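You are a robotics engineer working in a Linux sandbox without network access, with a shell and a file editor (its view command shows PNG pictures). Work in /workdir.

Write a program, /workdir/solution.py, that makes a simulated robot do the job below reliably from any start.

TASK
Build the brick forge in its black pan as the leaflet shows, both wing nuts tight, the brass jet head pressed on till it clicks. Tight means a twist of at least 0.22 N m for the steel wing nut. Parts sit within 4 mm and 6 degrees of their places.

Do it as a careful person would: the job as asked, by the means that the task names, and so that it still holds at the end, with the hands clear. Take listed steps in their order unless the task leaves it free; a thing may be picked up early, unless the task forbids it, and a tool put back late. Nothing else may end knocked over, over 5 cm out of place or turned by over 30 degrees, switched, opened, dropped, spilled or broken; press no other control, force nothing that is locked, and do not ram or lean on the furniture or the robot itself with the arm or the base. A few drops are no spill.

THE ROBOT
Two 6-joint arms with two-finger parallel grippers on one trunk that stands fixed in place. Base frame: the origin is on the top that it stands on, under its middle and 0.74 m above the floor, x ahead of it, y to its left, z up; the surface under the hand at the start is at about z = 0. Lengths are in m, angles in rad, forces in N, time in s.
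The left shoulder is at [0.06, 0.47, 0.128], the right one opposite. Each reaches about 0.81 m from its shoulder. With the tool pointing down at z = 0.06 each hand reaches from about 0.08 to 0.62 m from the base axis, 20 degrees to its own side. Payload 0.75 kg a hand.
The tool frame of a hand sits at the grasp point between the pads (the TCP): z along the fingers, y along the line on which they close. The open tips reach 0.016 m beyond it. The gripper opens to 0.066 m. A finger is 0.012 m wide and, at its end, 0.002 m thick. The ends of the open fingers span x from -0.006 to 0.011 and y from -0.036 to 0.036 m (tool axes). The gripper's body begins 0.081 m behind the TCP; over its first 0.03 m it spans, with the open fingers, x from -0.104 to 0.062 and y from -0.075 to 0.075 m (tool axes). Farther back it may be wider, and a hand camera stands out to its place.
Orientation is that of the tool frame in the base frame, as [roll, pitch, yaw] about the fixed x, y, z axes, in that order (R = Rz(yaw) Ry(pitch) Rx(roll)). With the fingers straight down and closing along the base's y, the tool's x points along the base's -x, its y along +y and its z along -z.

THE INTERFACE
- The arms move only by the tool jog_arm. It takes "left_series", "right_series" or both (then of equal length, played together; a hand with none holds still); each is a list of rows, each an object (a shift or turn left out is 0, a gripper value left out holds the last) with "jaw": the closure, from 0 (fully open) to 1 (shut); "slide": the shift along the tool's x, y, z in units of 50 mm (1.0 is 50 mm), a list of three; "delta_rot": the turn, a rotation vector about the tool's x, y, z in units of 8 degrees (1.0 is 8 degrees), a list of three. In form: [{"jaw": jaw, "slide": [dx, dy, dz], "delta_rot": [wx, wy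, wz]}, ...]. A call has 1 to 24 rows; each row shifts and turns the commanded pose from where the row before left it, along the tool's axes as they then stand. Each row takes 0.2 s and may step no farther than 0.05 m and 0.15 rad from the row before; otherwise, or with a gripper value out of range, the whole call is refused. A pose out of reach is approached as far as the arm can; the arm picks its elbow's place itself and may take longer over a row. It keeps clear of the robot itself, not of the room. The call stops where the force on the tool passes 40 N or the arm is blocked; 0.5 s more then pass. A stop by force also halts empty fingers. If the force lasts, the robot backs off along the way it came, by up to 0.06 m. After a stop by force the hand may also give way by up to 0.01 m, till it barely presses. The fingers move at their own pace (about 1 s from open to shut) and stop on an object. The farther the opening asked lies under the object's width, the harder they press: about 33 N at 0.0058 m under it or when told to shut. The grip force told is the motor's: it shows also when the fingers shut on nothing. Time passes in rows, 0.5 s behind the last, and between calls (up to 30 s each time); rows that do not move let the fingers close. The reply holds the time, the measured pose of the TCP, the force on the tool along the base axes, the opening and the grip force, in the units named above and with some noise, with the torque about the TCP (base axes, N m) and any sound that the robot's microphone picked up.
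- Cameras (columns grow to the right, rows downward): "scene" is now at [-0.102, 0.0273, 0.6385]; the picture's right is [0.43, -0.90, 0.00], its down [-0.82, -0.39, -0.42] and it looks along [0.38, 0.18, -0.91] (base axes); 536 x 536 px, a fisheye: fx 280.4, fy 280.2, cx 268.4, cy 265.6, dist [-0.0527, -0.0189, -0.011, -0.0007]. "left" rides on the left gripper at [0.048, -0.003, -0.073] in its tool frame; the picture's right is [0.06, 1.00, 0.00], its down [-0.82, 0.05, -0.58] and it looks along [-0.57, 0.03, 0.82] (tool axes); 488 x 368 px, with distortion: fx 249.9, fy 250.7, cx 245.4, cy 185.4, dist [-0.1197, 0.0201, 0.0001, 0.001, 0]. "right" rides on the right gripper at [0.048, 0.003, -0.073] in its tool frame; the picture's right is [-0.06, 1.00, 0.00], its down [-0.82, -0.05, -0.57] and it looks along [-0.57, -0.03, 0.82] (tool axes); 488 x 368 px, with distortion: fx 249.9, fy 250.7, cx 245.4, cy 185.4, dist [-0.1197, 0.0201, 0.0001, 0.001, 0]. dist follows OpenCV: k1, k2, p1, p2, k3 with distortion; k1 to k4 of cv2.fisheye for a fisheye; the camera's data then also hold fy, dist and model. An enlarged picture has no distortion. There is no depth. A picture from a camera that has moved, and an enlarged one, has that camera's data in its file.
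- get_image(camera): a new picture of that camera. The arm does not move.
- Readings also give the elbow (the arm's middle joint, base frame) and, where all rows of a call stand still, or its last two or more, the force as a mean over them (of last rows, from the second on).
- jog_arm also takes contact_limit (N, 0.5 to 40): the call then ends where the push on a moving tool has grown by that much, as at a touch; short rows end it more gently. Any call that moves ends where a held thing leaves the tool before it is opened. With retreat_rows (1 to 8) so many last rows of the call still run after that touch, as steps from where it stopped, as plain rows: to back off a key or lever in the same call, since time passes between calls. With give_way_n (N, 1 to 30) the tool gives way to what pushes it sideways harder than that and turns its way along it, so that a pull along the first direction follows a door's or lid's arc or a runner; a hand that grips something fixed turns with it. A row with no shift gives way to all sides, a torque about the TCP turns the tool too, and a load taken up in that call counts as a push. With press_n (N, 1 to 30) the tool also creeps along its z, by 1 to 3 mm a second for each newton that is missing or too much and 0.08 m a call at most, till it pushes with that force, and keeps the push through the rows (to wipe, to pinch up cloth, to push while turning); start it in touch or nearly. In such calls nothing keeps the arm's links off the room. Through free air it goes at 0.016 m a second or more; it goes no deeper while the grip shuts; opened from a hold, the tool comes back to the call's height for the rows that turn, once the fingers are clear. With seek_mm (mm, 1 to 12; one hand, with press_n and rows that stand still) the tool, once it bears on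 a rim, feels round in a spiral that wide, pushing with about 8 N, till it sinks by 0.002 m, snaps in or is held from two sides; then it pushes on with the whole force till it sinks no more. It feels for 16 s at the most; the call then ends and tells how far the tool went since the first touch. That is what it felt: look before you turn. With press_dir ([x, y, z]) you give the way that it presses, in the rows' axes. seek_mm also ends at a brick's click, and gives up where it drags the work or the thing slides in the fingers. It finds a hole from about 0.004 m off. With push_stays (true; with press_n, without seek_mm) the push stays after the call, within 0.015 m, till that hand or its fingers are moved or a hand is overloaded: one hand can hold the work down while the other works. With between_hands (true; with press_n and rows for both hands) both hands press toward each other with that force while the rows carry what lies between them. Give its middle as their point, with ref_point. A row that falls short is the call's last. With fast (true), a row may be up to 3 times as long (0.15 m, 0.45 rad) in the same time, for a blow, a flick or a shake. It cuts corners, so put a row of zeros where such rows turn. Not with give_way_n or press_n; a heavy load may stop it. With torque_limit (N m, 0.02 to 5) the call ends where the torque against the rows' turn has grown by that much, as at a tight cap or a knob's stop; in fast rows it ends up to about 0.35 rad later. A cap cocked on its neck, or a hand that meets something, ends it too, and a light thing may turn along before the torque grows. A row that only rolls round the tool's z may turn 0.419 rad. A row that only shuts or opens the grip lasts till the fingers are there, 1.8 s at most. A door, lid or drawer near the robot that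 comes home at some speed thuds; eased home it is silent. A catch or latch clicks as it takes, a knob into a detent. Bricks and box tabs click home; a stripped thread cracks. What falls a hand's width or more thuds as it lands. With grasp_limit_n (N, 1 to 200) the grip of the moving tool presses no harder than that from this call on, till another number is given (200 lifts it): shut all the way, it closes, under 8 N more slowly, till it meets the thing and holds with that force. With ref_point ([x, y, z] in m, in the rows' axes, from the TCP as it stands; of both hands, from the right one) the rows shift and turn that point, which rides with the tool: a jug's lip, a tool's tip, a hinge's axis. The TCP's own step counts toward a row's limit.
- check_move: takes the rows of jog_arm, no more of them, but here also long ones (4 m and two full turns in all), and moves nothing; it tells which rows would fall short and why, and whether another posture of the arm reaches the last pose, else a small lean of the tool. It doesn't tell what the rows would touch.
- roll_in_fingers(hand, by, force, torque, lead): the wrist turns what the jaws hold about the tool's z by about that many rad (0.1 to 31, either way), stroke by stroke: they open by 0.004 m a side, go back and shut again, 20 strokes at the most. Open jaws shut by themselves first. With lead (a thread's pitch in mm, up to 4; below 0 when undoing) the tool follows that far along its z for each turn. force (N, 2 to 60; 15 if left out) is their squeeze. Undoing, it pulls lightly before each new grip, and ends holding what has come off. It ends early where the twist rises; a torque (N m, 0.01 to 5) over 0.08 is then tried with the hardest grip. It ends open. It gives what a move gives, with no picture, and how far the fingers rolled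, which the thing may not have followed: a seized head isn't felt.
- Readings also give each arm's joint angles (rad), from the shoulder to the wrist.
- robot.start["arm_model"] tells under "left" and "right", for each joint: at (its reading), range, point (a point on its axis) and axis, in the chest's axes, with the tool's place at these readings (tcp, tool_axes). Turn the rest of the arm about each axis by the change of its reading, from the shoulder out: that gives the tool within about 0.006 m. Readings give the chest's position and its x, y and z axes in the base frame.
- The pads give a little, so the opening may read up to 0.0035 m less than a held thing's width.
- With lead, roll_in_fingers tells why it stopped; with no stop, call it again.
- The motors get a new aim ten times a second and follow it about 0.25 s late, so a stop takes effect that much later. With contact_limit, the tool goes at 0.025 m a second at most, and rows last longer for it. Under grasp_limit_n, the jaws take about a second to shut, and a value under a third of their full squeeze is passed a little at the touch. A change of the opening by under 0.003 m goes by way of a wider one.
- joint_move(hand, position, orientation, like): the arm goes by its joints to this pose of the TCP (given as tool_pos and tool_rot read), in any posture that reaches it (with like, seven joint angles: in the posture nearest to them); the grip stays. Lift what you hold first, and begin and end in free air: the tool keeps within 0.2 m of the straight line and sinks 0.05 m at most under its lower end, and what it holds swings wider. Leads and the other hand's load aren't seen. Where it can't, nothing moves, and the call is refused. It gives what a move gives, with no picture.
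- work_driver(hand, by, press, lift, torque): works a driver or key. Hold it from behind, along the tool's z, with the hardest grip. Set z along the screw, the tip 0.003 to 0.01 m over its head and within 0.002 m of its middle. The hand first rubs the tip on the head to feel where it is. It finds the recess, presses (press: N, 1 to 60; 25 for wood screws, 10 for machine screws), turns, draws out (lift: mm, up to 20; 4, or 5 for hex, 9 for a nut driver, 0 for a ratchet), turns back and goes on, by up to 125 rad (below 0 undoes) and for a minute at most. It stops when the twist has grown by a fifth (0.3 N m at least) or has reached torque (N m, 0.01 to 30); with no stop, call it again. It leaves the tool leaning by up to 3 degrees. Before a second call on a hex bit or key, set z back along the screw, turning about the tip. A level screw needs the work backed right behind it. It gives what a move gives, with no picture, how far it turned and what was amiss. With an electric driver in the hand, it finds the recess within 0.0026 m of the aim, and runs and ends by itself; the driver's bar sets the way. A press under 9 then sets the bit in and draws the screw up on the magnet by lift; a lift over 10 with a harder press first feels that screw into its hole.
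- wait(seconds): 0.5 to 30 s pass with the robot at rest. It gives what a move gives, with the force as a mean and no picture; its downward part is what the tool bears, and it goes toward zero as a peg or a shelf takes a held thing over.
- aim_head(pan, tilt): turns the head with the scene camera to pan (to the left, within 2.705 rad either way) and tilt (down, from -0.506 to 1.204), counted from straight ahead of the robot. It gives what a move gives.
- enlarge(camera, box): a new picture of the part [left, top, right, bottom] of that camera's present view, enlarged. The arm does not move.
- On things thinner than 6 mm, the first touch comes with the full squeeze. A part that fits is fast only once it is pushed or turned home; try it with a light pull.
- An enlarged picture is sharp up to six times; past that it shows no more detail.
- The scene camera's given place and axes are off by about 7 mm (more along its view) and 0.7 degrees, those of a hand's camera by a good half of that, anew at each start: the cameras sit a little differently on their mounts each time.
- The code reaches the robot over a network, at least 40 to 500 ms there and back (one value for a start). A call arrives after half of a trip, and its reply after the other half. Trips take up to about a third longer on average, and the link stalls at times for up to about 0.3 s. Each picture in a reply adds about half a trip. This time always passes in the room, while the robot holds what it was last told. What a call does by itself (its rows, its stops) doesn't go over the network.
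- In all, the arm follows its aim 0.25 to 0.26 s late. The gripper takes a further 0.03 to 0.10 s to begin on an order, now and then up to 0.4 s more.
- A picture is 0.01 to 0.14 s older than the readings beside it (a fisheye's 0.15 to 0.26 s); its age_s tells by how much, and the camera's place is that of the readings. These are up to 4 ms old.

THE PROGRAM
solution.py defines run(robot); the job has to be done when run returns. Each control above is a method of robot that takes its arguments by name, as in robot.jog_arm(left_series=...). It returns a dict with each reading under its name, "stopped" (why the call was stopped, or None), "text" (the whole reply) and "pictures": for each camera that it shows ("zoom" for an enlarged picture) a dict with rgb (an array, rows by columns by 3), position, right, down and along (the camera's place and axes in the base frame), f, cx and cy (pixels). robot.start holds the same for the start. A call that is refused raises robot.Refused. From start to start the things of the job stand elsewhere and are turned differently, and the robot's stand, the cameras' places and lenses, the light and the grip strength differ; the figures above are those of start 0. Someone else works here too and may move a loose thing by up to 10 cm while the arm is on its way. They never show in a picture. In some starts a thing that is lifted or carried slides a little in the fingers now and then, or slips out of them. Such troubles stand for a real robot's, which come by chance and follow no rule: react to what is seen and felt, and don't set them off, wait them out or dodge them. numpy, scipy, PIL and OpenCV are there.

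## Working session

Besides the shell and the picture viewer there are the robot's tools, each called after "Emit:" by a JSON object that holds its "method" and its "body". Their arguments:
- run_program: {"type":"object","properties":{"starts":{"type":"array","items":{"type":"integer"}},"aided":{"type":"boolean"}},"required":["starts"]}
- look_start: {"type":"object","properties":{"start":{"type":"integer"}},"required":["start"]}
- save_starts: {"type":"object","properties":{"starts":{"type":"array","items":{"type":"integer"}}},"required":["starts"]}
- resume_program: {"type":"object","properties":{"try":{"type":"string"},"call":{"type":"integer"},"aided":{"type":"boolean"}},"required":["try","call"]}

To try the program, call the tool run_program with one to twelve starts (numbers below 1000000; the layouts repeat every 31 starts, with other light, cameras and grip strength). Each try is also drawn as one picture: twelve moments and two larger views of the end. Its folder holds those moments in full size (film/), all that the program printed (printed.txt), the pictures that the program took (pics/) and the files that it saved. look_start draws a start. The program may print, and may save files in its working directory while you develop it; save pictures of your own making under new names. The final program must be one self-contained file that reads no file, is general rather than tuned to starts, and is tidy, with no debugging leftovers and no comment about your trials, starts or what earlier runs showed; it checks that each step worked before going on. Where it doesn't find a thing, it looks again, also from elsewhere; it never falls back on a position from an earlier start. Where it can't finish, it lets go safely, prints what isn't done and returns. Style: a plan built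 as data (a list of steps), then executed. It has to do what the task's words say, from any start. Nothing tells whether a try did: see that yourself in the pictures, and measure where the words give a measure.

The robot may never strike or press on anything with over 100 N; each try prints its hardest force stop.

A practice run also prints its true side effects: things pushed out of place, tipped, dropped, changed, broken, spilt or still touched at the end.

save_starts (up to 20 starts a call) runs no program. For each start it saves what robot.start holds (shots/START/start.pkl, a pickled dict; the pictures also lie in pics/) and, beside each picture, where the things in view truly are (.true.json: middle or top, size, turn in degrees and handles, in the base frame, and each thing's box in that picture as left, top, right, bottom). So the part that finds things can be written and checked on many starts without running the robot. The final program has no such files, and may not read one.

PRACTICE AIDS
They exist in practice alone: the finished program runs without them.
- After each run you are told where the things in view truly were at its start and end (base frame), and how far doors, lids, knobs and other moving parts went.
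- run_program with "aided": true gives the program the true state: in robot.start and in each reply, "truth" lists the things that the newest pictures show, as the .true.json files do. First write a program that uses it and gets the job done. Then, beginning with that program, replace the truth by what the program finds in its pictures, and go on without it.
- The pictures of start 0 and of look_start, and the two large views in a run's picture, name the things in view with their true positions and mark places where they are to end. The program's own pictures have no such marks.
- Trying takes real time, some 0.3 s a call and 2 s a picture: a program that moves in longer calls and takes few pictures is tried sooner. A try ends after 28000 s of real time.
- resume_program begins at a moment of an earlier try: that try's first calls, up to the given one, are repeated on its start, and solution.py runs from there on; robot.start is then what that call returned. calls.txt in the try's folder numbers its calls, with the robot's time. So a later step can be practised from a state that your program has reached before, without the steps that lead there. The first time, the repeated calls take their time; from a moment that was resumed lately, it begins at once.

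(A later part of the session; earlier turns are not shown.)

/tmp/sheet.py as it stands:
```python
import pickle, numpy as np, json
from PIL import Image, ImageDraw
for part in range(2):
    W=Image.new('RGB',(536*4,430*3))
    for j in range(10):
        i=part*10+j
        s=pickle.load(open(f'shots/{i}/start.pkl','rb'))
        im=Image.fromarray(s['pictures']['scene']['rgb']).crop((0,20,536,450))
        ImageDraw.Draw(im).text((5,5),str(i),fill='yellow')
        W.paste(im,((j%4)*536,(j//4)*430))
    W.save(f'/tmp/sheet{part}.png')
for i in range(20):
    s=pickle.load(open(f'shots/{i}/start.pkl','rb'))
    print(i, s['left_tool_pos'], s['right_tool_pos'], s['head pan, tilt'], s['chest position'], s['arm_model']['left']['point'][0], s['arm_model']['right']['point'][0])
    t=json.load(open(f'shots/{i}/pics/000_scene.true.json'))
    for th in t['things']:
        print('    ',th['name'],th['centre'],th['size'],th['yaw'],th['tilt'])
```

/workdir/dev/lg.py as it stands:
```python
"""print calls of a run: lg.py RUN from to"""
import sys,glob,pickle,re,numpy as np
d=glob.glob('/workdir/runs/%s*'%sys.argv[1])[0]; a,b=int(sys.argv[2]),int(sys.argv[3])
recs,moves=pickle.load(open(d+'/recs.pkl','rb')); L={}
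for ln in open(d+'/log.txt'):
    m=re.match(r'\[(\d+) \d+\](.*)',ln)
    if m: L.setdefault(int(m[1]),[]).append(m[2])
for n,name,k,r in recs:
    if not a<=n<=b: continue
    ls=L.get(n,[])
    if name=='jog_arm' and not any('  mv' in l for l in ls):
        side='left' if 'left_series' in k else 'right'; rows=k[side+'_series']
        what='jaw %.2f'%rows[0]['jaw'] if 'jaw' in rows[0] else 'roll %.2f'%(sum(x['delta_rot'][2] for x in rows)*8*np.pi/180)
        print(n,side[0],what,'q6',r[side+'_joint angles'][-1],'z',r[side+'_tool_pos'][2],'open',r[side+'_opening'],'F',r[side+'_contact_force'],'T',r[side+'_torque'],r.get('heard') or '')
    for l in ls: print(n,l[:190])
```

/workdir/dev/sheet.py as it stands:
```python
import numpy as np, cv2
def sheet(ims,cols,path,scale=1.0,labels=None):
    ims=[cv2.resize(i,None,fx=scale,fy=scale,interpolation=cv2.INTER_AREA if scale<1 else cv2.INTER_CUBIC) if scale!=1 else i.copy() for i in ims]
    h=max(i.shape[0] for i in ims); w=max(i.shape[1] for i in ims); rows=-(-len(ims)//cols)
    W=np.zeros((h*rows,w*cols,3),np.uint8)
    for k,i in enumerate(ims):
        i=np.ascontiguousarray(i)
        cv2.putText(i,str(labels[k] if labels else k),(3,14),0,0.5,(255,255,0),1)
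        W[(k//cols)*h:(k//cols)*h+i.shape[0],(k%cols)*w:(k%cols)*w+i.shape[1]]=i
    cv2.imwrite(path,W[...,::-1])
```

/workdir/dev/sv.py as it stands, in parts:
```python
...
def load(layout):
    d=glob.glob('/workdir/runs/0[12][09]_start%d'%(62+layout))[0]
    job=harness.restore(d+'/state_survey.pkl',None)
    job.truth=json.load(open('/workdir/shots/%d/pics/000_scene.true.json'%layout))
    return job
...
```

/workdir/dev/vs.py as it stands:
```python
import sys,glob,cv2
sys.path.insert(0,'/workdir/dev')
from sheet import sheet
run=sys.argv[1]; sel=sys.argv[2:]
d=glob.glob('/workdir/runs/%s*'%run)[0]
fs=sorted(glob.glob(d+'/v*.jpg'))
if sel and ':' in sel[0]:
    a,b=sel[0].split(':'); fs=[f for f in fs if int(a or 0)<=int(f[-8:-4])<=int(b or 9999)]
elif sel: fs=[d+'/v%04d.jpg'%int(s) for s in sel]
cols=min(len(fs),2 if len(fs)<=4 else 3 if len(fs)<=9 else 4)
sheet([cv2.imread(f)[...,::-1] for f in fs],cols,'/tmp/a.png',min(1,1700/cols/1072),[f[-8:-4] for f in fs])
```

```bash
cd /workdir && for d in runs/01[1-9]* runs/02*; do echo $d $(ls -l --time-style=full-iso $d/calls.txt | cut -d' ' -f7 | cut -c1-8) $(wc -l < $d/calls.txt); done; python3 dev/lg.py 023 416 640 | grep -v "roll 0.13\|jaw 0.00" | cut -c1-170
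```

```text
runs/011_start0 00:00:00 141
runs/012_start0 00:00:00 272
runs/013_start0 00:00:00 312
runs/014_start0 00:00:00 423
runs/015_start0 00:00:00 425
runs/016_start0 00:00:00 371
runs/017_start0 00:00:00 266
runs/018_start0 00:00:00 339
runs/019_start62 00:00:00 10
runs/019_start63 00:00:00 15
runs/019_start64 00:00:00 15
runs/019_start65 00:00:00 11
runs/019_start66 00:00:00 16
runs/019_start67 00:00:00 15
runs/019_start68 00:00:00 14
runs/019_start69 00:00:00 15
runs/019_start70 00:00:00 15
runs/019_start71 00:00:00 15
runs/020_start72 00:00:00 15
runs/020_start73 00:00:00 15
runs/020_start74 00:00:00 11
runs/020_start75 00:00:00 11
runs/020_start76 00:00:00 15
runs/020_start77 00:00:00 15
runs/020_start78 00:00:00 15
runs/020_start79 00:00:00 15
runs/020_start80 00:00:00 15
runs/020_start81 00:00:00 15
runs/021_start0 00:00:00 428
runs/022_start0 00:00:00 271
runs/023_start0 00:00:00 1154
416    mv right 6 err [1.6, 0.2, 2.2, 0.5, 0.2, 0.1] F [0.6, 0.6, -2.4] 
417    mv right 4 err [2.1, 0.3, 0.6, -0.0, -0.0, -0.3] F [0.0, 1.3, -1.1] 
418 r roll 0.21 q6 0.716 z 0.1746 open 0.0468 F [3.4, 4.5, 1.4] T [-0.15, 0.04, 0.03] 
419 r roll 0.20 q6 0.328 z 0.1746 open 0.0468 F [4.0, 0.9, 1.0] T [-0.05, 0.15, -0.02] 
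420    mv right 66 err [0.5, -3.6, -0.8, -0.9, 0.9, -0.4] F [1.3, 0.0, -0.1] 
421    mv right 1 err [0.6, -1.1, -2.1, -0.2, 0.1, -0.2] F [-2.1, 0.5, -3.4] 
428  PICK second nut right cost 0.2 lean -0 open 0.039 at [0.078, -0.066, -0.0] -167
429 r jaw 0.42 q6 0.024 z 0.3235 open 0.0388 F [-0.9, -0.6, -1.1] T [-0.02, 0.11, 0.01] 
430 r roll -0.14 q6 0.492 z 0.171 open 0.0388 F [-2.9, -1.8, -1.0] T [0.01, 0.0, 0.02] 
431 r roll -0.14 q6 0.951 z 0.1709 open 0.0388 F [-2.0, -3.3, -1.9] T [0.16, -0.03, 0.03] 
432    mv right 68 err [-4.0, 0.0, 3.0, 0.8, 1.1, 0.1] F [0.5, -3.9, -1.4] 
433    mv right 5 err [0.0, -1.3, -1.2, -0.1, 0.1, -0.2] F [0.2, 1.4, 2.5] 
434  look right | pan 0.57/66 [-0.7, 2.7, 0.1, 0.1, -0.0, 0.1] | tile 0.94/39 [1.5, -1.0, 1.6, -0.1, 0.0, -0.0] | first wall 0.91/45  | second wall 0.92/23  | second nut 
435  look scene | second nut 0.85/127 [-1.1, 0.5, -0.0, -0.0, 0.0, 0.0]
437    mv right 3 err [-2.9, -0.5, -1.2, 0.1, 0.0, 0.4] F [0.3, 0.3, 2.2] 
438    mv right 1 err [-1.7, 0.2, -0.0, 0.1, 0.0, 0.3] F [0.7, -0.3, 2.1] 
439    mv right 1 err [-0.8, 0.4, 0.8, 0.1, 0.0, 0.0] F [-0.5, 0.4, 2.0] 
440  look right | second nut 0.93/143 
441    mv right 4 err [0.1, 0.1, -0.3, 0.1, 0.0, -0.0] F [-0.1, 2.1, 1.4] 
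442  look right | second nut 0.88/140 
443 r jaw 1.00 q6 1.323 z 0.0243 open 0.018 F [-0.5, 2.3, 4.3] T [-0.14, -0.02, 0.0] 
445    mv right 4 err [-0.1, 2.5, 2.0, 0.2, 0.0, 0.1] F [1.2, 0.3, -3.6] 
446  look right | pan 0.26/13  | second nut 0.72/140 [-0.0, 2.6, 0.6, -0.4, 0.7, -0.1]
447  look scene
448 r roll -1.91 q6 -0.836 z 0.0404 open 0.018 F [1.0, 3.9, -1.9] T [0.04, 0.02, -0.03] 
449 r roll -1.45 q6 -2.553 z 0.108 open 0.018 F [-2.0, -3.1, -0.8] T [0.13, -0.11, 0.04] 
450    mv right 59 err [0.8, -3.6, -4.4, -0.9, 0.5, -0.7] F [-3.9, -5.2, -3.0] 
451    mv right 1 err [0.5, -0.8, -2.5, 0.1, 0.1, 0.1] F [0.8, 0.7, 1.3] 
452  look right | pan 0.95/27 [-2.9, -0.0, -0.4, -0.0, 0.1, -0.1] | first wall 0.90/22  | roof 0.73/82 [-0.8, 0.4, 1.9, -0.2, -0.1, -0.3] | second nut 0.84/142 [0.3, 0.1,
453  look scene | pan 0.82/297  | tile 0.64/72  | first wall 0.46/48  | second wall 0.50/49  | roof 0.60/234  | first nut 0.60/171 [0.2, 0.0, 0.4, 0.1, 0.5, 1.8] | second
454    mv right 1 err [-0.2, 0.4, -0.8, 0.0, 0.0, 0.0] F [-1.0, -0.7, 0.4] 
455    mv right 6 err [-0.9, 0.4, -2.6, -0.2, 0.1, 0.1] F [7.3, 5.2, 3.3] contact
456 r roll 3.04 q6 0.426 z 0.1698 open 0.018 F [13.2, 13.1, 0.5] T [0.03, -0.09, -0.01] 
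457 r roll 2.16 q6 2.588 z 0.1696 open 0.0174 F [4.2, 3.3, -7.8] T [0.3, -0.17, 0.04] 
458    mv right 5 err [-0.1, -0.1, 7.9, 0.5, -0.4, 0.1] F [-2.2, -3.9, -12.4] contact
459    mv right 1 err [-0.1, -0.1, -0.0, 0.3, -0.2, 0.1] F [6.2, 8.5, 1.2] contact
460  CHECKPOINT 9
460  OFFSET second nut [-1.0, 0.5, 0.1] [1.2, -1.0, 61.9]
460  STEP tighten the right wing nut
461 r roll -3.13 q6 -0.527 z 0.1712 open 0.0657 F [3.4, 3.4, 0.8] T [-0.08, 0.02, 0.04] 
462    mv right 1 err [-0.2, 0.3, -1.8, 0.1, 0.1, 0.3] F [1.9, 1.4, -1.4] 
463 r jaw 1.00 q6 -0.531 z 0.1761 open 0.0174 F [5.1, 5.3, 0.7] T [-0.1, 0.12, -0.03] 
464 r roll 3.02 q6 2.473 z 0.1785 open 0.0038 F [-1.0, -3.0, -9.9] T [-0.04, -0.05, -0.01] 
467 r roll -3.15 q6 -0.538 z 0.1791 open 0.066 F [0.2, 0.5, -1.1] T [0.08, -0.15, -0.02] 
468    mv right 1 err [1.6, 0.5, -0.6, 0.1, 0.0, -0.1] F [-3.9, -5.1, -2.0] 
469    mv right 1 err [-0.8, -0.1, 0.6, 0.1, -0.1, 0.0] F [-1.3, -2.2, -0.1] 
470 r jaw 1.00 q6 -0.548 z 0.1707 open 0.0174 F [0.3, 1.6, 3.6] T [-0.1, 0.07, -0.03] 
471 r roll 3.02 q6 2.457 z 0.17 open 0.0174 F [-10.0, -12.2, 2.3] T [0.02, 0.01, 0.04] 
474  look right | pan 0.88/43 [-1.7, -1.7, -1.0, -0.1, 0.1, -0.0] | roof 0.95/129 [-1.0, -0.4, 1.2, 0.0, 0.1, -0.0] | second nut 0.80/135 [-4.8, 4.0, -1.8, -0.2, -0.1, 14
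475 r roll -3.39 q6 -0.784 z 0.171 open 0.0662 F [-0.6, -1.1, -0.8] T [0.04, -0.01, 0.03] 
476    mv right 2 err [-0.0, -0.7, 0.1, -0.1, -0.1, 0.3] F [5.8, 6.5, 1.4] 
477 r jaw 1.00 q6 -0.791 z 0.169 open 0.0178 F [3.4, 1.9, -1.6] T [0.11, -0.16, 0.01] 
478 r roll 3.02 q6 2.217 z 0.1685 open 0.0178 F [-2.0, -3.8, -5.0] T [0.16, -0.18, 0.05] 
481 r roll -3.14 q6 -0.784 z 0.1693 open 0.0658 F [4.1, 5.0, 0.4] T [0.01, 0.04, 0.0] 
482    mv right 1 err [0.3, 0.3, 0.5, 0.1, -0.1, 0.3] F [5.9, 7.9, 2.1] 
483 r jaw 1.00 q6 -0.798 z 0.1684 open 0.0176 F [3.3, 4.7, 0.0] T [-0.02, 0.1, 0.05] 
484 r roll 3.02 q6 2.203 z 0.1679 open 0.0176 F [3.7, 4.0, 0.6] T [-0.12, 0.08, 0.07] 
487 r roll -3.14 q6 -0.784 z 0.1711 open 0.066 F [1.2, 0.7, -0.8] T [0.09, 0.0, -0.01] 
488    mv right 1 err [0.3, 1.0, -0.8, -0.2, -0.1, -0.1] F [-4.6, -4.3, -1.4] 
489 r jaw 1.00 q6 -0.801 z 0.1685 open 0.0181 F [-0.4, -1.6, 2.3] T [-0.02, 0.13, -0.02] 
490 r roll 3.02 q6 1.361 z 0.168 open 0.0181 F [-1.4, 0.4, 0.8] T [-0.08, 0.05, -0.14] 
490  STOPPED stopped in row 19 (right hand): the torque grew by the amount asked; the commanded pose is now the measured one
491 r roll 0.03 q6 1.365 z 0.168 open 0.0181 F [2.4, 2.1, 3.2] T [-0.06, 0.22, 0.12] 
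492 r roll 0.03 q6 1.393 z 0.168 open 0.0181 F [0.9, -1.2, 0.2] T [0.05, -0.15, 0.11] 
493 r roll 0.03 q6 1.419 z 0.168 open 0.0181 F [-3.4, -4.2, -4.2] T [0.12, -0.16, 0.13] 
494 r roll 0.03 q6 1.456 z 0.168 open 0.0181 F [1.0, 1.6, 2.0] T [-0.01, 0.16, 0.14] 
495 r roll 0.03 q6 1.48 z 0.168 open 0.0181 F [-3.9, -5.3, -5.2] T [0.19, -0.21, 0.09] 
496 r roll 0.03 q6 1.513 z 0.168 open 0.0181 F [-1.1, 0.0, -0.3] T [0.1, -0.03, 0.13] 
497 r roll 0.03 q6 1.541 z 0.168 open 0.0181 F [-1.2, -0.8, 0.5] T [0.12, 0.03, 0.18] 
498 r roll 0.03 q6 1.567 z 0.168 open 0.0181 F [-3.7, -3.8, -4.7] T [0.11, -0.19, 0.14] 
499 r roll 0.03 q6 1.602 z 0.168 open 0.0181 F [-0.9, -0.6, 0.3] T [0.06, 0.04, 0.15] 
500 r roll 0.03 q6 1.63 z 0.168 open 0.0181 F [-1.7, -2.4, -2.7] T [0.17, -0.17, 0.13] 
501 r roll 0.03 q6 1.662 z 0.168 open 0.0181 F [-1.9, -2.9, -4.0] T [0.15, -0.19, 0.11] 
502 r roll 0.03 q6 1.695 z 0.168 open 0.0181 F [-0.2, -0.3, 1.1] T [0.05, 0.05, 0.14] 
503 r roll 0.03 q6 1.719 z 0.168 open 0.0181 F [2.9, 2.5, 4.6] T [-0.2, 0.15, 0.09] 
504 r roll 0.03 q6 1.747 z 0.168 open 0.0181 F [-1.7, -2.5, -1.2] T [0.11, -0.13, 0.12] 
505 r roll 0.03 q6 1.784 z 0.1679 open 0.0181 F [-1.2, -1.4, 0.4] T [0.02, 0.0, 0.12] 
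506 r roll 0.03 q6 1.808 z 0.1679 open 0.0181 F [-1.0, -0.4, 0.4] T [0.04, 0.08, 0.09] 
507 r roll 0.03 q6 1.841 z 0.1679 open 0.0181 F [0.2, -1.4, 0.5] T [0.09, 0.04, 0.11] 
508 r roll 0.03 q6 1.873 z 0.1679 open 0.0181 F [2.5, 3.2, 6.0] T [-0.21, 0.11, 0.1] 
509 r roll 0.03 q6 1.897 z 0.1679 open 0.0181 F [-3.0, -4.3, -4.9] T [0.13, -0.16, 0.13] 
510 r roll 0.03 q6 1.936 z 0.1679 open 0.0181 F [-3.7, -4.1, -2.6] T [0.09, -0.01, 0.09] 
511 r roll 0.03 q6 1.958 z 0.1679 open 0.0181 F [-2.1, -2.2, -3.3] T [0.05, -0.03, 0.12] 
512 r roll 0.03 q6 1.995 z 0.1679 open 0.0178 F [-3.0, -3.6, -4.5] T [0.09, -0.16, 0.07] 
513 r roll 0.03 q6 2.025 z 0.1679 open 0.0178 F [-0.1, -0.1, 1.0] T [0.04, 0.06, 0.08] 
514 r roll 0.03 q6 2.056 z 0.1681 open 0.0177 F [-2.9, -2.5, -1.9] T [0.05, -0.04, 0.07] 
515 r roll 0.03 q6 2.087 z 0.1681 open 0.0174 F [-0.9, -0.4, 0.2] T [0.01, 0.04, 0.09] 
516 r roll 0.03 q6 2.114 z 0.168 open 0.0178 F [0.3, 1.5, -0.1] T [-0.08, 0.1, 0.11] 
517 r roll 0.03 q6 2.147 z 0.168 open 0.0172 F [0.3, 0.4, 0.6] T [-0.05, 0.08, 0.11] 
518 r roll 0.03 q6 2.173 z 0.168 open 0.0172 F [-0.1, -0.2, -0.7] T [-0.08, 0.09, 0.08] 
519 r roll 0.03 q6 2.204 z 0.168 open 0.0172 F [-2.4, -2.3, -1.9] T [-0.02, 0.09, 0.13] 
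520 r roll 0.03 q6 2.238 z 0.168 open 0.0176 F [0.7, 0.9, -2.2] T [-0.08, -0.01, 0.1] 
522  look right | pan 0.89/46 [-0.7, -1.1, -0.8, -0.0, 0.0, -0.0] | roof 0.95/125 [-1.3, 0.1, -0.5, -0.2, 0.1, -0.5] | second nut 0.85/137 [0.8, -0.5, -0.6, 0.6, -0.9, 16
523 r roll -3.41 q6 -1.161 z 0.1688 open 0.0656 F [-1.1, 0.0, -0.2] T [-0.07, 0.04, -0.01] 
524    mv right 1 err [-0.5, 0.6, -1.6, 0.1, 0.0, -0.6] F [2.9, 3.3, 1.1] 
525    mv right 1 err [0.3, 0.1, -0.1, 0.1, 0.0, -0.6] F [4.5, 5.0, 1.7] 
526 r jaw 1.00 q6 -1.176 z 0.1668 open 0.0178 F [4.4, 5.1, 0.3] T [-0.15, 0.11, 0.01] 
527 r roll 3.02 q6 -1.08 z 0.1668 open 0.0178 F [-2.5, -1.5, 1.9] T [0.14, -0.1, -0.16] 
527  STOPPED stopped in row 3 (right hand): the torque grew by the amount asked; the commanded pose is now the measured one
528 r roll 0.03 q6 -1.084 z 0.1668 open 0.0178 F [-0.2, -0.5, 0.7] T [0.07, 0.02, 0.04] 
529 r roll 0.03 q6 -1.063 z 0.1668 open 0.0178 F [-3.5, -3.6, 0.2] T [0.12, -0.17, 0.15] 
530 r roll 0.03 q6 -1.033 z 0.1668 open 0.0178 F [-2.3, -4.6, 0.7] T [0.1, -0.18, 0.14] 
531 r roll 0.03 q6 -1.002 z 0.1668 open 0.0178 F [-2.4, -4.2, 0.4] T [0.13, -0.16, 0.11] 
532 r roll 0.03 q6 -0.97 z 0.1668 open 0.0178 F [-2.9, -4.1, 0.2] T [0.14, -0.14, 0.13] 
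533 r roll 0.03 q6 -0.941 z 0.1668 open 0.0178 F [-3.3, -4.5, -0.2] T [0.13, -0.15, 0.17] 
534 r roll 0.03 q6 -0.911 z 0.1668 open 0.0178 F [-3.3, -3.7, -0.3] T [0.11, -0.15, 0.12] 
535 r roll 0.03 q6 -0.881 z 0.1668 open 0.0178 F [-0.7, -0.9, -0.1] T [0.04, -0.06, 0.11] 
536 r roll 0.03 q6 -0.852 z 0.1668 open 0.0178 F [1.9, 2.8, 0.3] T [-0.05, 0.04, 0.15] 
537 r roll 0.03 q6 -0.82 z 0.1668 open 0.0178 F [1.1, -0.1, -0.4] T [0.01, -0.09, 0.15] 
538 r roll 0.03 q6 -0.791 z 0.1668 open 0.0178 F [1.0, 0.9, -0.2] T [0.0, 0.02, 0.18] 
539 r roll 0.03 q6 -0.763 z 0.1668 open 0.0178 F [2.2, 2.5, -0.6] T [-0.05, 0.05, 0.09] 
540 r roll 0.03 q6 -0.73 z 0.1668 open 0.0178 F [-1.1, -2.6, 1.2] T [0.02, -0.05, 0.13] 
541 r roll 0.03 q6 -0.7 z 0.1668 open 0.0178 F [-1.3, -1.0, -0.5] T [0.07, -0.02, 0.14] 
542 r roll 0.03 q6 -0.668 z 0.1666 open 0.0178 F [0.3, -0.8, 0.8] T [0.07, -0.04, 0.14] 
543 r roll 0.03 q6 -0.639 z 0.1666 open 0.0178 F [-0.2, -1.4, 0.0] T [0.04, -0.03, 0.14] 
544 r roll 0.03 q6 -0.607 z 0.1666 open 0.0178 F [-1.0, -2.0, -0.9] T [0.05, -0.01, 0.13] 
545 r roll 0.03 q6 -0.578 z 0.1666 open 0.0178 F [-0.8, -1.4, 0.0] T [0.05, -0.02, 0.1] 
546 r roll 0.03 q6 -0.548 z 0.1666 open 0.0178 F [-1.3, -1.2, -0.4] T [0.04, -0.06, 0.14] 
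547 r roll 0.03 q6 -0.518 z 0.1666 open 0.0178 F [-2.2, -3.2, -0.3] T [0.17, -0.05, 0.1] 
548 r roll 0.03 q6 -0.489 z 0.1666 open 0.0178 F [-0.9, -2.4, -0.4] T [0.16, -0.12, 0.13] 
549 r roll 0.03 q6 -0.454 z 0.1666 open 0.0178 F [3.5, 4.4, 6.8] T [-0.12, 0.2, 0.12] 
550 r roll 0.03 q6 -0.431 z 0.1666 open 0.0178 F [1.2, 0.5, -1.1] T [0.03, -0.01, 0.15] 
551 r roll 0.03 q6 -0.4 z 0.1666 open 0.0178 F [0.0, -2.5, 0.2] T [0.08, -0.03, 0.14] 
552 r roll 0.03 q6 -0.37 z 0.1666 open 0.0178 F [-1.2, -2.0, 0.0] T [0.14, -0.04, 0.14] 
553 r roll 0.03 q6 -0.34 z 0.1666 open 0.0178 F [-1.7, -0.3, -0.1] T [0.09, -0.06, 0.15] 
554 r roll 0.03 q6 -0.309 z 0.1666 open 0.0178 F [-1.9, -1.6, 0.2] T [0.14, -0.01, 0.15] 
555 r roll 0.03 q6 -0.278 z 0.1667 open 0.0178 F [2.4, 1.4, 0.3] T [0.01, 0.04, 0.13] 
556 r roll 0.03 q6 -0.253 z 0.1667 open 0.0178 F [-1.4, -2.9, -0.1] T [0.13, -0.13, 0.14] 
557 r roll 0.03 q6 -0.222 z 0.1667 open 0.0178 F [-0.6, -2.9, -0.1] T [0.07, -0.11, 0.16] 
559  look right | pan 0.88/89 [1.1, -0.3, -0.6, 0.0, -0.1, 0.0] | roof 0.73/114  | second nut 0.92/138 [0.4, 0.5, 1.1, 0.0, 0.9, 1.7]
560 r roll -0.02 q6 -0.215 z 0.1665 open 0.0659 F [1.5, 2.6, 1.8] T [-0.1, 0.14, -0.01] 
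561 r jaw 1.00 q6 -0.218 z 0.1664 open 0.0178 F [2.9, 2.2, 2.6] T [-0.05, 0.11, 0.05] 
562 r roll 3.12 q6 -0.166 z 0.166 open 0.0174 F [-0.3, 2.1, 1.8] T [0.06, -0.05, -0.14] 
562  STOPPED stopped in row 3 (right hand): the torque grew by the amount asked; the commanded pose is now the measured one
563 r roll 0.03 q6 -0.171 z 0.166 open 0.0174 F [1.2, 1.7, 0.3] T [0.0, -0.15, 0.04] 
564 r roll 0.03 q6 -0.141 z 0.166 open 0.0177 F [-0.1, -0.4, 0.5] T [0.12, -0.15, 0.09] 
565 r roll 0.03 q6 -0.117 z 0.166 open 0.0174 F [3.3, 4.2, 2.2] T [-0.06, 0.2, 0.11] 
566 r roll 0.03 q6 -0.086 z 0.166 open 0.0174 F [-2.3, -2.3, -0.5] T [0.06, -0.11, 0.11] 
567 r roll 0.03 q6 -0.056 z 0.166 open 0.0174 F [-1.6, -2.0, -0.5] T [0.09, -0.13, 0.15] 
568 r roll 0.03 q6 -0.03 z 0.166 open 0.0174 F [-0.2, -0.4, -0.1] T [0.02, 0.01, 0.16] 
569 r roll 0.03 q6 0.003 z 0.166 open 0.0174 F [-2.3, -2.5, 0.2] T [0.09, -0.14, 0.13] 
570 r roll 0.03 q6 0.035 z 0.166 open 0.0174 F [-1.3, -2.7, 0.4] T [0.09, -0.17, 0.16] 
571 r roll 0.03 q6 0.059 z 0.166 open 0.0174 F [-0.5, -1.2, -0.1] T [0.06, 0.05, 0.16] 
572 r roll 0.03 q6 0.093 z 0.166 open 0.0174 F [-2.2, -3.6, 0.6] T [0.17, -0.14, 0.17] 
573 r roll 0.03 q6 0.126 z 0.166 open 0.0174 F [1.6, 1.6, -0.1] T [0.11, 0.13, 0.12] 
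574 r roll 0.03 q6 0.15 z 0.166 open 0.0174 F [-0.5, -2.0, 0.6] T [0.09, -0.11, 0.17] 
575 r roll 0.03 q6 0.182 z 0.166 open 0.0174 F [0.3, -3.2, -0.2] T [0.07, -0.08, 0.15] 
576 r roll 0.03 q6 0.211 z 0.166 open 0.0174 F [-1.4, -2.1, 0.4] T [0.14, -0.11, 0.16] 
577 r roll 0.03 q6 0.241 z 0.166 open 0.0174 F [-0.8, -2.5, 1.0] T [0.09, -0.09, 0.14] 
578 r roll 0.03 q6 0.271 z 0.1659 open 0.0174 F [-2.0, -2.2, -0.4] T [0.07, -0.09, 0.17] 
579 r roll 0.03 q6 0.3 z 0.1659 open 0.0174 F [-2.1, -5.0, -0.4] T [0.16, -0.13, 0.17] 
580 r roll 0.03 q6 0.33 z 0.1659 open 0.0174 F [-0.1, -0.3, 0.2] T [0.03, 0.15, 0.15] 
581 r roll 0.03 q6 0.36 z 0.1659 open 0.0174 F [0.1, -1.1, 0.6] T [0.11, 0.14, 0.11] 
582 r roll 0.03 q6 0.389 z 0.1659 open 0.0174 F [-3.4, -4.7, -0.2] T [0.16, -0.15, 0.09] 
583 r roll 0.03 q6 0.419 z 0.1659 open 0.0174 F [-0.4, 0.6, 1.0] T [0.09, 0.18, 0.15] 
584 r roll 0.03 q6 0.45 z 0.1659 open 0.0174 F [2.6, 0.1, 0.5] T [0.13, 0.15, 0.16] 
585 r roll 0.03 q6 0.48 z 0.1659 open 0.0174 F [-2.5, -2.9, -0.1] T [0.24, -0.13, 0.15] 
586 r roll 0.03 q6 0.513 z 0.1659 open 0.0174 F [1.9, 1.0, 1.0] T [0.15, 0.11, 0.15] 
587 r roll 0.03 q6 0.546 z 0.1659 open 0.0174 F [1.8, 0.5, -0.5] T [0.13, 0.1, 0.19] 
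588 r roll 0.03 q6 0.571 z 0.1659 open 0.0174 F [-1.1, -2.1, -0.7] T [0.01, 0.11, 0.19] 
589 r roll 0.03 q6 0.602 z 0.1659 open 0.0174 F [2.2, 3.4, 4.8] T [-0.13, 0.15, 0.13] 
590 r roll 0.03 q6 0.627 z 0.1659 open 0.0174 F [0.8, -0.7, -0.2] T [0.11, -0.06, 0.13] 
591 r roll 0.03 q6 0.658 z 0.1658 open 0.0174 F [-1.6, -3.3, -0.1] T [0.24, -0.17, 0.1] 
592 r roll 0.03 q6 0.691 z 0.1658 open 0.0174 F [-2.3, -3.0, -0.4] T [0.28, 0.0, 0.17] 
594  look right | pan 0.81/37  | roof 0.79/77  | second nut 0.86/137 [0.3, 0.5, 0.7, 0.2, 0.9, 17.2]
595 r roll -3.44 q6 -2.724 z 0.1665 open 0.0659 F [2.3, 2.6, 1.7] T [-0.1, 0.09, 0.01] 
596    mv right 1 err [-0.4, 0.4, 2.4, 0.3, 0.0, -1.0] F [5.1, 6.4, 0.9] 
597    mv right 1 err [0.1, 0.3, 0.6, 0.3, -0.1, -0.8] F [-0.6, 0.5, -2.4] 
598 r jaw 1.00 q6 -2.747 z 0.1668 open 0.0182 F [2.3, 3.0, -0.2] T [-0.13, 0.01, 0.01] 
599 r roll 3.02 q6 -2.691 z 0.1668 open 0.0174 F [-0.4, -1.8, 0.7] T [0.07, 0.12, -0.12] 
599  STOPPED stopped in row 3 (right hand): the torque grew by the amount asked; the commanded pose is now the measured one
600 r roll 0.03 q6 -2.695 z 0.1668 open 0.0174 F [2.9, 2.6, 2.4] T [-0.04, 0.2, 0.11] 
601 r roll 0.03 q6 -2.665 z 0.1668 open 0.0175 F [4.3, 4.4, 6.5] T [-0.07, 0.23, 0.07] 
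602 r roll 0.03 q6 -2.642 z 0.1668 open 0.0176 F [1.8, 2.8, 0.0] T [-0.01, 0.02, 0.05] 
603 r roll 0.03 q6 -2.611 z 0.1668 open 0.0176 F [-1.2, -2.6, -0.1] T [0.13, -0.12, 0.11] 
604 r roll 0.03 q6 -2.581 z 0.1668 open 0.0176 F [-2.0, -2.8, 0.2] T [0.1, -0.13, 0.15] 
605 r roll 0.03 q6 -2.557 z 0.1668 open 0.0176 F [-1.3, -2.2, -0.5] T [0.11, -0.16, 0.14] 
606 r roll 0.03 q6 -2.524 z 0.1668 open 0.0176 F [1.4, -0.5, 0.7] T [0.13, 0.03, 0.14] 
607 r roll 0.03 q6 -2.496 z 0.1668 open 0.0175 F [-1.1, -3.1, -0.5] T [0.14, -0.15, 0.16] 
608 r roll 0.03 q6 -2.466 z 0.1668 open 0.0175 F [-1.6, -2.7, 0.1] T [0.12, -0.13, 0.17] 
609 r roll 0.03 q6 -2.436 z 0.1668 open 0.0176 F [-1.9, -2.8, -0.7] T [0.18, -0.14, 0.15] 
610 r roll 0.03 q6 -2.409 z 0.1668 open 0.0176 F [-1.6, -1.8, 0.1] T [0.11, -0.08, 0.16] 
611 r roll 0.03 q6 -2.379 z 0.1668 open 0.0176 F [-1.4, -2.5, 0.5] T [0.15, -0.12, 0.16] 
612 r roll 0.03 q6 -2.349 z 0.1668 open 0.0176 F [-1.6, -3.0, -1.2] T [0.22, -0.08, 0.15] 
613 r roll 0.03 q6 -2.314 z 0.1668 open 0.0176 F [0.5, 0.1, 1.7] T [0.06, 0.13, 0.18] 
614 r roll 0.03 q6 -2.286 z 0.1668 open 0.0176 F [1.4, 0.9, -0.3] T [0.05, -0.02, 0.14] 
615 r roll 0.03 q6 -2.258 z 0.1668 open 0.0176 F [1.1, 0.9, 0.4] T [0.07, -0.04, 0.11] 
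616 r roll 0.03 q6 -2.229 z 0.1668 open 0.0176 F [-1.9, -2.1, 0.7] T [0.05, -0.11, 0.18] 
617 r roll 0.03 q6 -2.201 z 0.1667 open 0.0176 F [-1.2, -2.2, 0.1] T [0.14, -0.13, 0.17] 
618 r roll 0.03 q6 -2.169 z 0.1667 open 0.0176 F [-0.8, -2.5, 0.2] T [0.18, -0.07, 0.22] 
619 r roll 0.03 q6 -2.138 z 0.1667 open 0.0176 F [-3.6, -5.3, -1.1] T [0.15, -0.16, 0.2] 
620 r roll 0.03 q6 -2.107 z 0.1667 open 0.0176 F [3.6, 1.9, 2.7] T [0.02, 0.16, 0.15] 
621 r roll 0.03 q6 -2.079 z 0.1667 open 0.0176 F [-3.5, -4.6, -0.7] T [0.2, -0.18, 0.15] 
622 r roll 0.03 q6 -2.049 z 0.1667 open 0.0176 F [-2.3, -2.3, 0.3] T [0.21, -0.15, 0.19] 
623 r roll 0.03 q6 -2.019 z 0.1667 open 0.0176 F [-1.0, -2.2, 0.1] T [0.15, -0.14, 0.11] 
624 r roll 0.03 q6 -1.986 z 0.1667 open 0.0176 F [-0.1, -2.1, -0.4] T [0.13, 0.06, 0.2] 
625 r roll 0.03 q6 -1.957 z 0.1667 open 0.0176 F [-3.2, -4.8, 0.7] T [0.24, -0.24, 0.15] 
626 r roll 0.03 q6 -1.929 z 0.1667 open 0.0176 F [2.8, 2.4, 4.8] T [-0.16, 0.18, 0.18] 
627 r roll 0.03 q6 -1.895 z 0.1667 open 0.0176 F [-0.6, -1.9, 0.8] T [0.22, -0.02, 0.19] 
628 r roll 0.03 q6 -1.864 z 0.1667 open 0.0176 F [-1.5, -3.6, 0.1] T [0.25, -0.07, 0.19] 
629 r roll 0.03 q6 -1.836 z 0.1667 open 0.0176 F [2.5, 2.5, 7.1] T [-0.23, 0.19, 0.16] 
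631  look right | pan 0.88/73  | roof 0.69/62 [-1.1, 0.4, 0.2, -0.3, -0.3, -0.3] | second nut 0.78/124 [0.3, 0.9, -1.9, -0.6, -0.3, 19.6]
632 r roll -0.33 q6 -2.133 z 0.1679 open 0.0658 F [2.9, 2.9, 1.8] T [-0.14, 0.13, -0.02] 
633    mv right 1 err [0.1, -0.6, 1.1, 0.1, 0.0, -1.5] F [5.6, 7.0, 2.3] 
634    mv right 1 err [-0.3, -0.2, 1.4, 0.3, 0.0, -0.7] F [4.3, 5.4, 0.8] 
635 r jaw 1.00 q6 -2.147 z 0.1643 open 0.0178 F [5.4, 7.1, 1.7] T [-0.22, 0.09, 0.0] 
636 r roll 3.02 q6 -2.079 z 0.1642 open 0.0174 F [-2.6, -2.3, 2.1] T [0.11, -0.1, -0.17] 
636  STOPPED stopped in row 3 (right hand): the torque grew by the amount asked; the commanded pose is now the measured one
637 r roll 0.03 q6 -2.084 z 0.1642 open 0.0174 F [0.5, -0.5, 1.9] T [0.12, 0.05, 0.06] 
638 r roll 0.03 q6 -2.059 z 0.1642 open 0.0174 F [0.7, 0.5, 1.3] T [0.03, 0.12, 0.1] 
639 r roll 0.03 q6 -2.026 z 0.1642 open 0.0174 F [1.1, 0.5, -0.4] T [0.03, 0.14, 0.05] 
640 r roll 0.03 q6 -1.998 z 0.1642 open 0.0176 F [0.4, -0.8, 1.0] T [0.05, 0.07, 0.12] 
```

```bash
cd /workdir && python3 dev/vs.py 023 294 394 395 452 453 474 522 559 631; grep -n "look right\|PRINT" runs/023_start0/log.txt | sed -n '14,60p' | cut -c1-210; python3 - <<'EOF'
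import pickle,numpy as np
recs,_=pickle.load(open('/workdir/runs/023_start0/recs.pkl','rb'))
T=[(n,r['right_torque'][2],r['right_tool_pos'][2]) for n,name,k,r in recs if name=='jog_arm' and 'right_series' in k and len(k['right_series'])==1 and n>490 and 'slide' not in k['right_series'][0] and 'jaw' not in k['right_series'][0]]
T=np.array(T); print(np.round([T[i:i+30].mean(0) for i in range(0,len(T),30)],3).tolist())
EOF
```

```text
113:[631 955] look right | pan 0.88/73  | roof 0.69/62 [-1.1, 0.4, 0.2, -0.3, -0.3, -0.3] | second nut 0.78/124 [0.3, 0.9, -1.9, -0.6, -0.3, 19.6]
117:[668 986] look right | pan 0.88/94  | roof 0.73/126  | second nut 0.87/126 [-1.3, 0.3, 1.9, 0.2, -1.7, 20.1]
121:[705 1018] look right | pan 0.90/111  | roof 0.77/82  | second nut 0.91/136 [-1.8, 0.2, 0.9, -0.2, -1.6, 20.1]
125:[742 1050] look right | pan 0.88/84  | roof 0.73/101  | second nut 0.94/129 [-0.8, -0.2, 1.3, 0.0, -1.4, 21.2]
127:[777 1080] look right | pan 0.84/43  | roof 0.74/54 [-0.2, -0.0, -1.2, -0.0, 0.1, -0.1] | second nut 0.84/124 [0.6, -0.9, 0.9, 0.4, -0.9, 21.0]
129:[812 1111] look right | pan 0.79/44  | roof 0.73/74  | second nut 0.74/130 [-1.6, -0.8, 0.0, 0.4, -0.5, 24.1]
133:[849 1143] look right | pan 0.89/65  | roof 0.69/85  | second nut 0.68/117 [0.1, -0.7, 0.0, 2.4, 0.6, 25.8]
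135:[884 1173] look right | pan 0.90/102  | roof 0.69/109  | second nut 0.59/149 [-0.8, -0.9, 1.1, -0.0, 0.9, -5.1]
140:[922 1205] look right | pan 0.85/84  | roof 0.77/98  | second nut 0.63/133 [0.2, 0.4, 3.3, 0.2, 1.7, 25.9]
142:[957 1235] look right | pan 0.84/80  | roof 0.68/61 [-0.2, -0.1, -1.2, -0.0, 0.1, -0.1] | second nut 0.87/123 [-0.7, 0.8, 2.1, 0.2, 0.9, 30.7]
145:[993 1266] look right | pan 0.73/35  | roof 0.79/71  | second nut 0.83/128 [-1.3, 1.1, 2.6, 0.1, 0.6, 31.7]
147:[1028 1298] look right | pan 0.88/77  | roof 0.63/61  | second nut 0.63/143 [1.2, 0.9, 0.9, -0.6, 0.0, 1.2]
150:[1064 1328] look right | pan 0.90/102  | roof 0.68/98  | second nut 0.58/151 [-0.6, -0.8, 1.5, 0.5, -1.3, -5.6]
154:[1101 1360] look right | pan 0.87/75  | roof 0.74/66 [-0.3, -0.1, -1.1, 0.1, 0.1, -0.1] | second nut 0.91/126 [-1.1, -0.1, 2.0, -0.2, -1.1, 40.1]
156:[1136 1390] look right | pan 0.74/47  | roof 0.74/65 [-0.2, 0.1, -1.3, 0.0, 0.1, -0.1] | second nut 0.61/125 [-0.2, -1.3, 2.3, 0.2, -0.6, 23.2]
159:[1138 1394] PRINT tighten the right wing nut: the right arm was short of reach
160:[1142 1398] PRINT tighten the right wing nut: no way for the right hand
161:[1145 1402] PRINT tighten the right wing nut: no way for the right hand
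162:[1148 1406] PRINT tighten the right wing nut: no way for the right hand
163:[1151 1411] PRINT tighten the right wing nut: no way for the right hand
164:[1154 1416] PRINT tighten the right wing nut: no way for the right hand
[[505.5, 0.113, 0.168], [542.5, 0.132, 0.167], [576.433, 0.135, 0.166], [613.267, 0.153, 0.167], [649.167, 0.163, 0.164], [684.967, 0.169, 0.164], [720.767, 0.181, 0.165], [754.9, 0.184, 0.165], [789.667, 0.186, 0.165], [826.333, 0.191, 0.164], [861.667, 0.232, 0.163], [898.167, 0.282, 0.163], [933.5, 0.309, 0.162], [969.3, 0.25, 0.162], [1004.5, 0.239, 0.164], [1039.4, 0.16, 0.161], [1074.967, 0.235, 0.162], [1110.167, 0.209, 0.162], [1130.5, 0.284, 0.161]]
```

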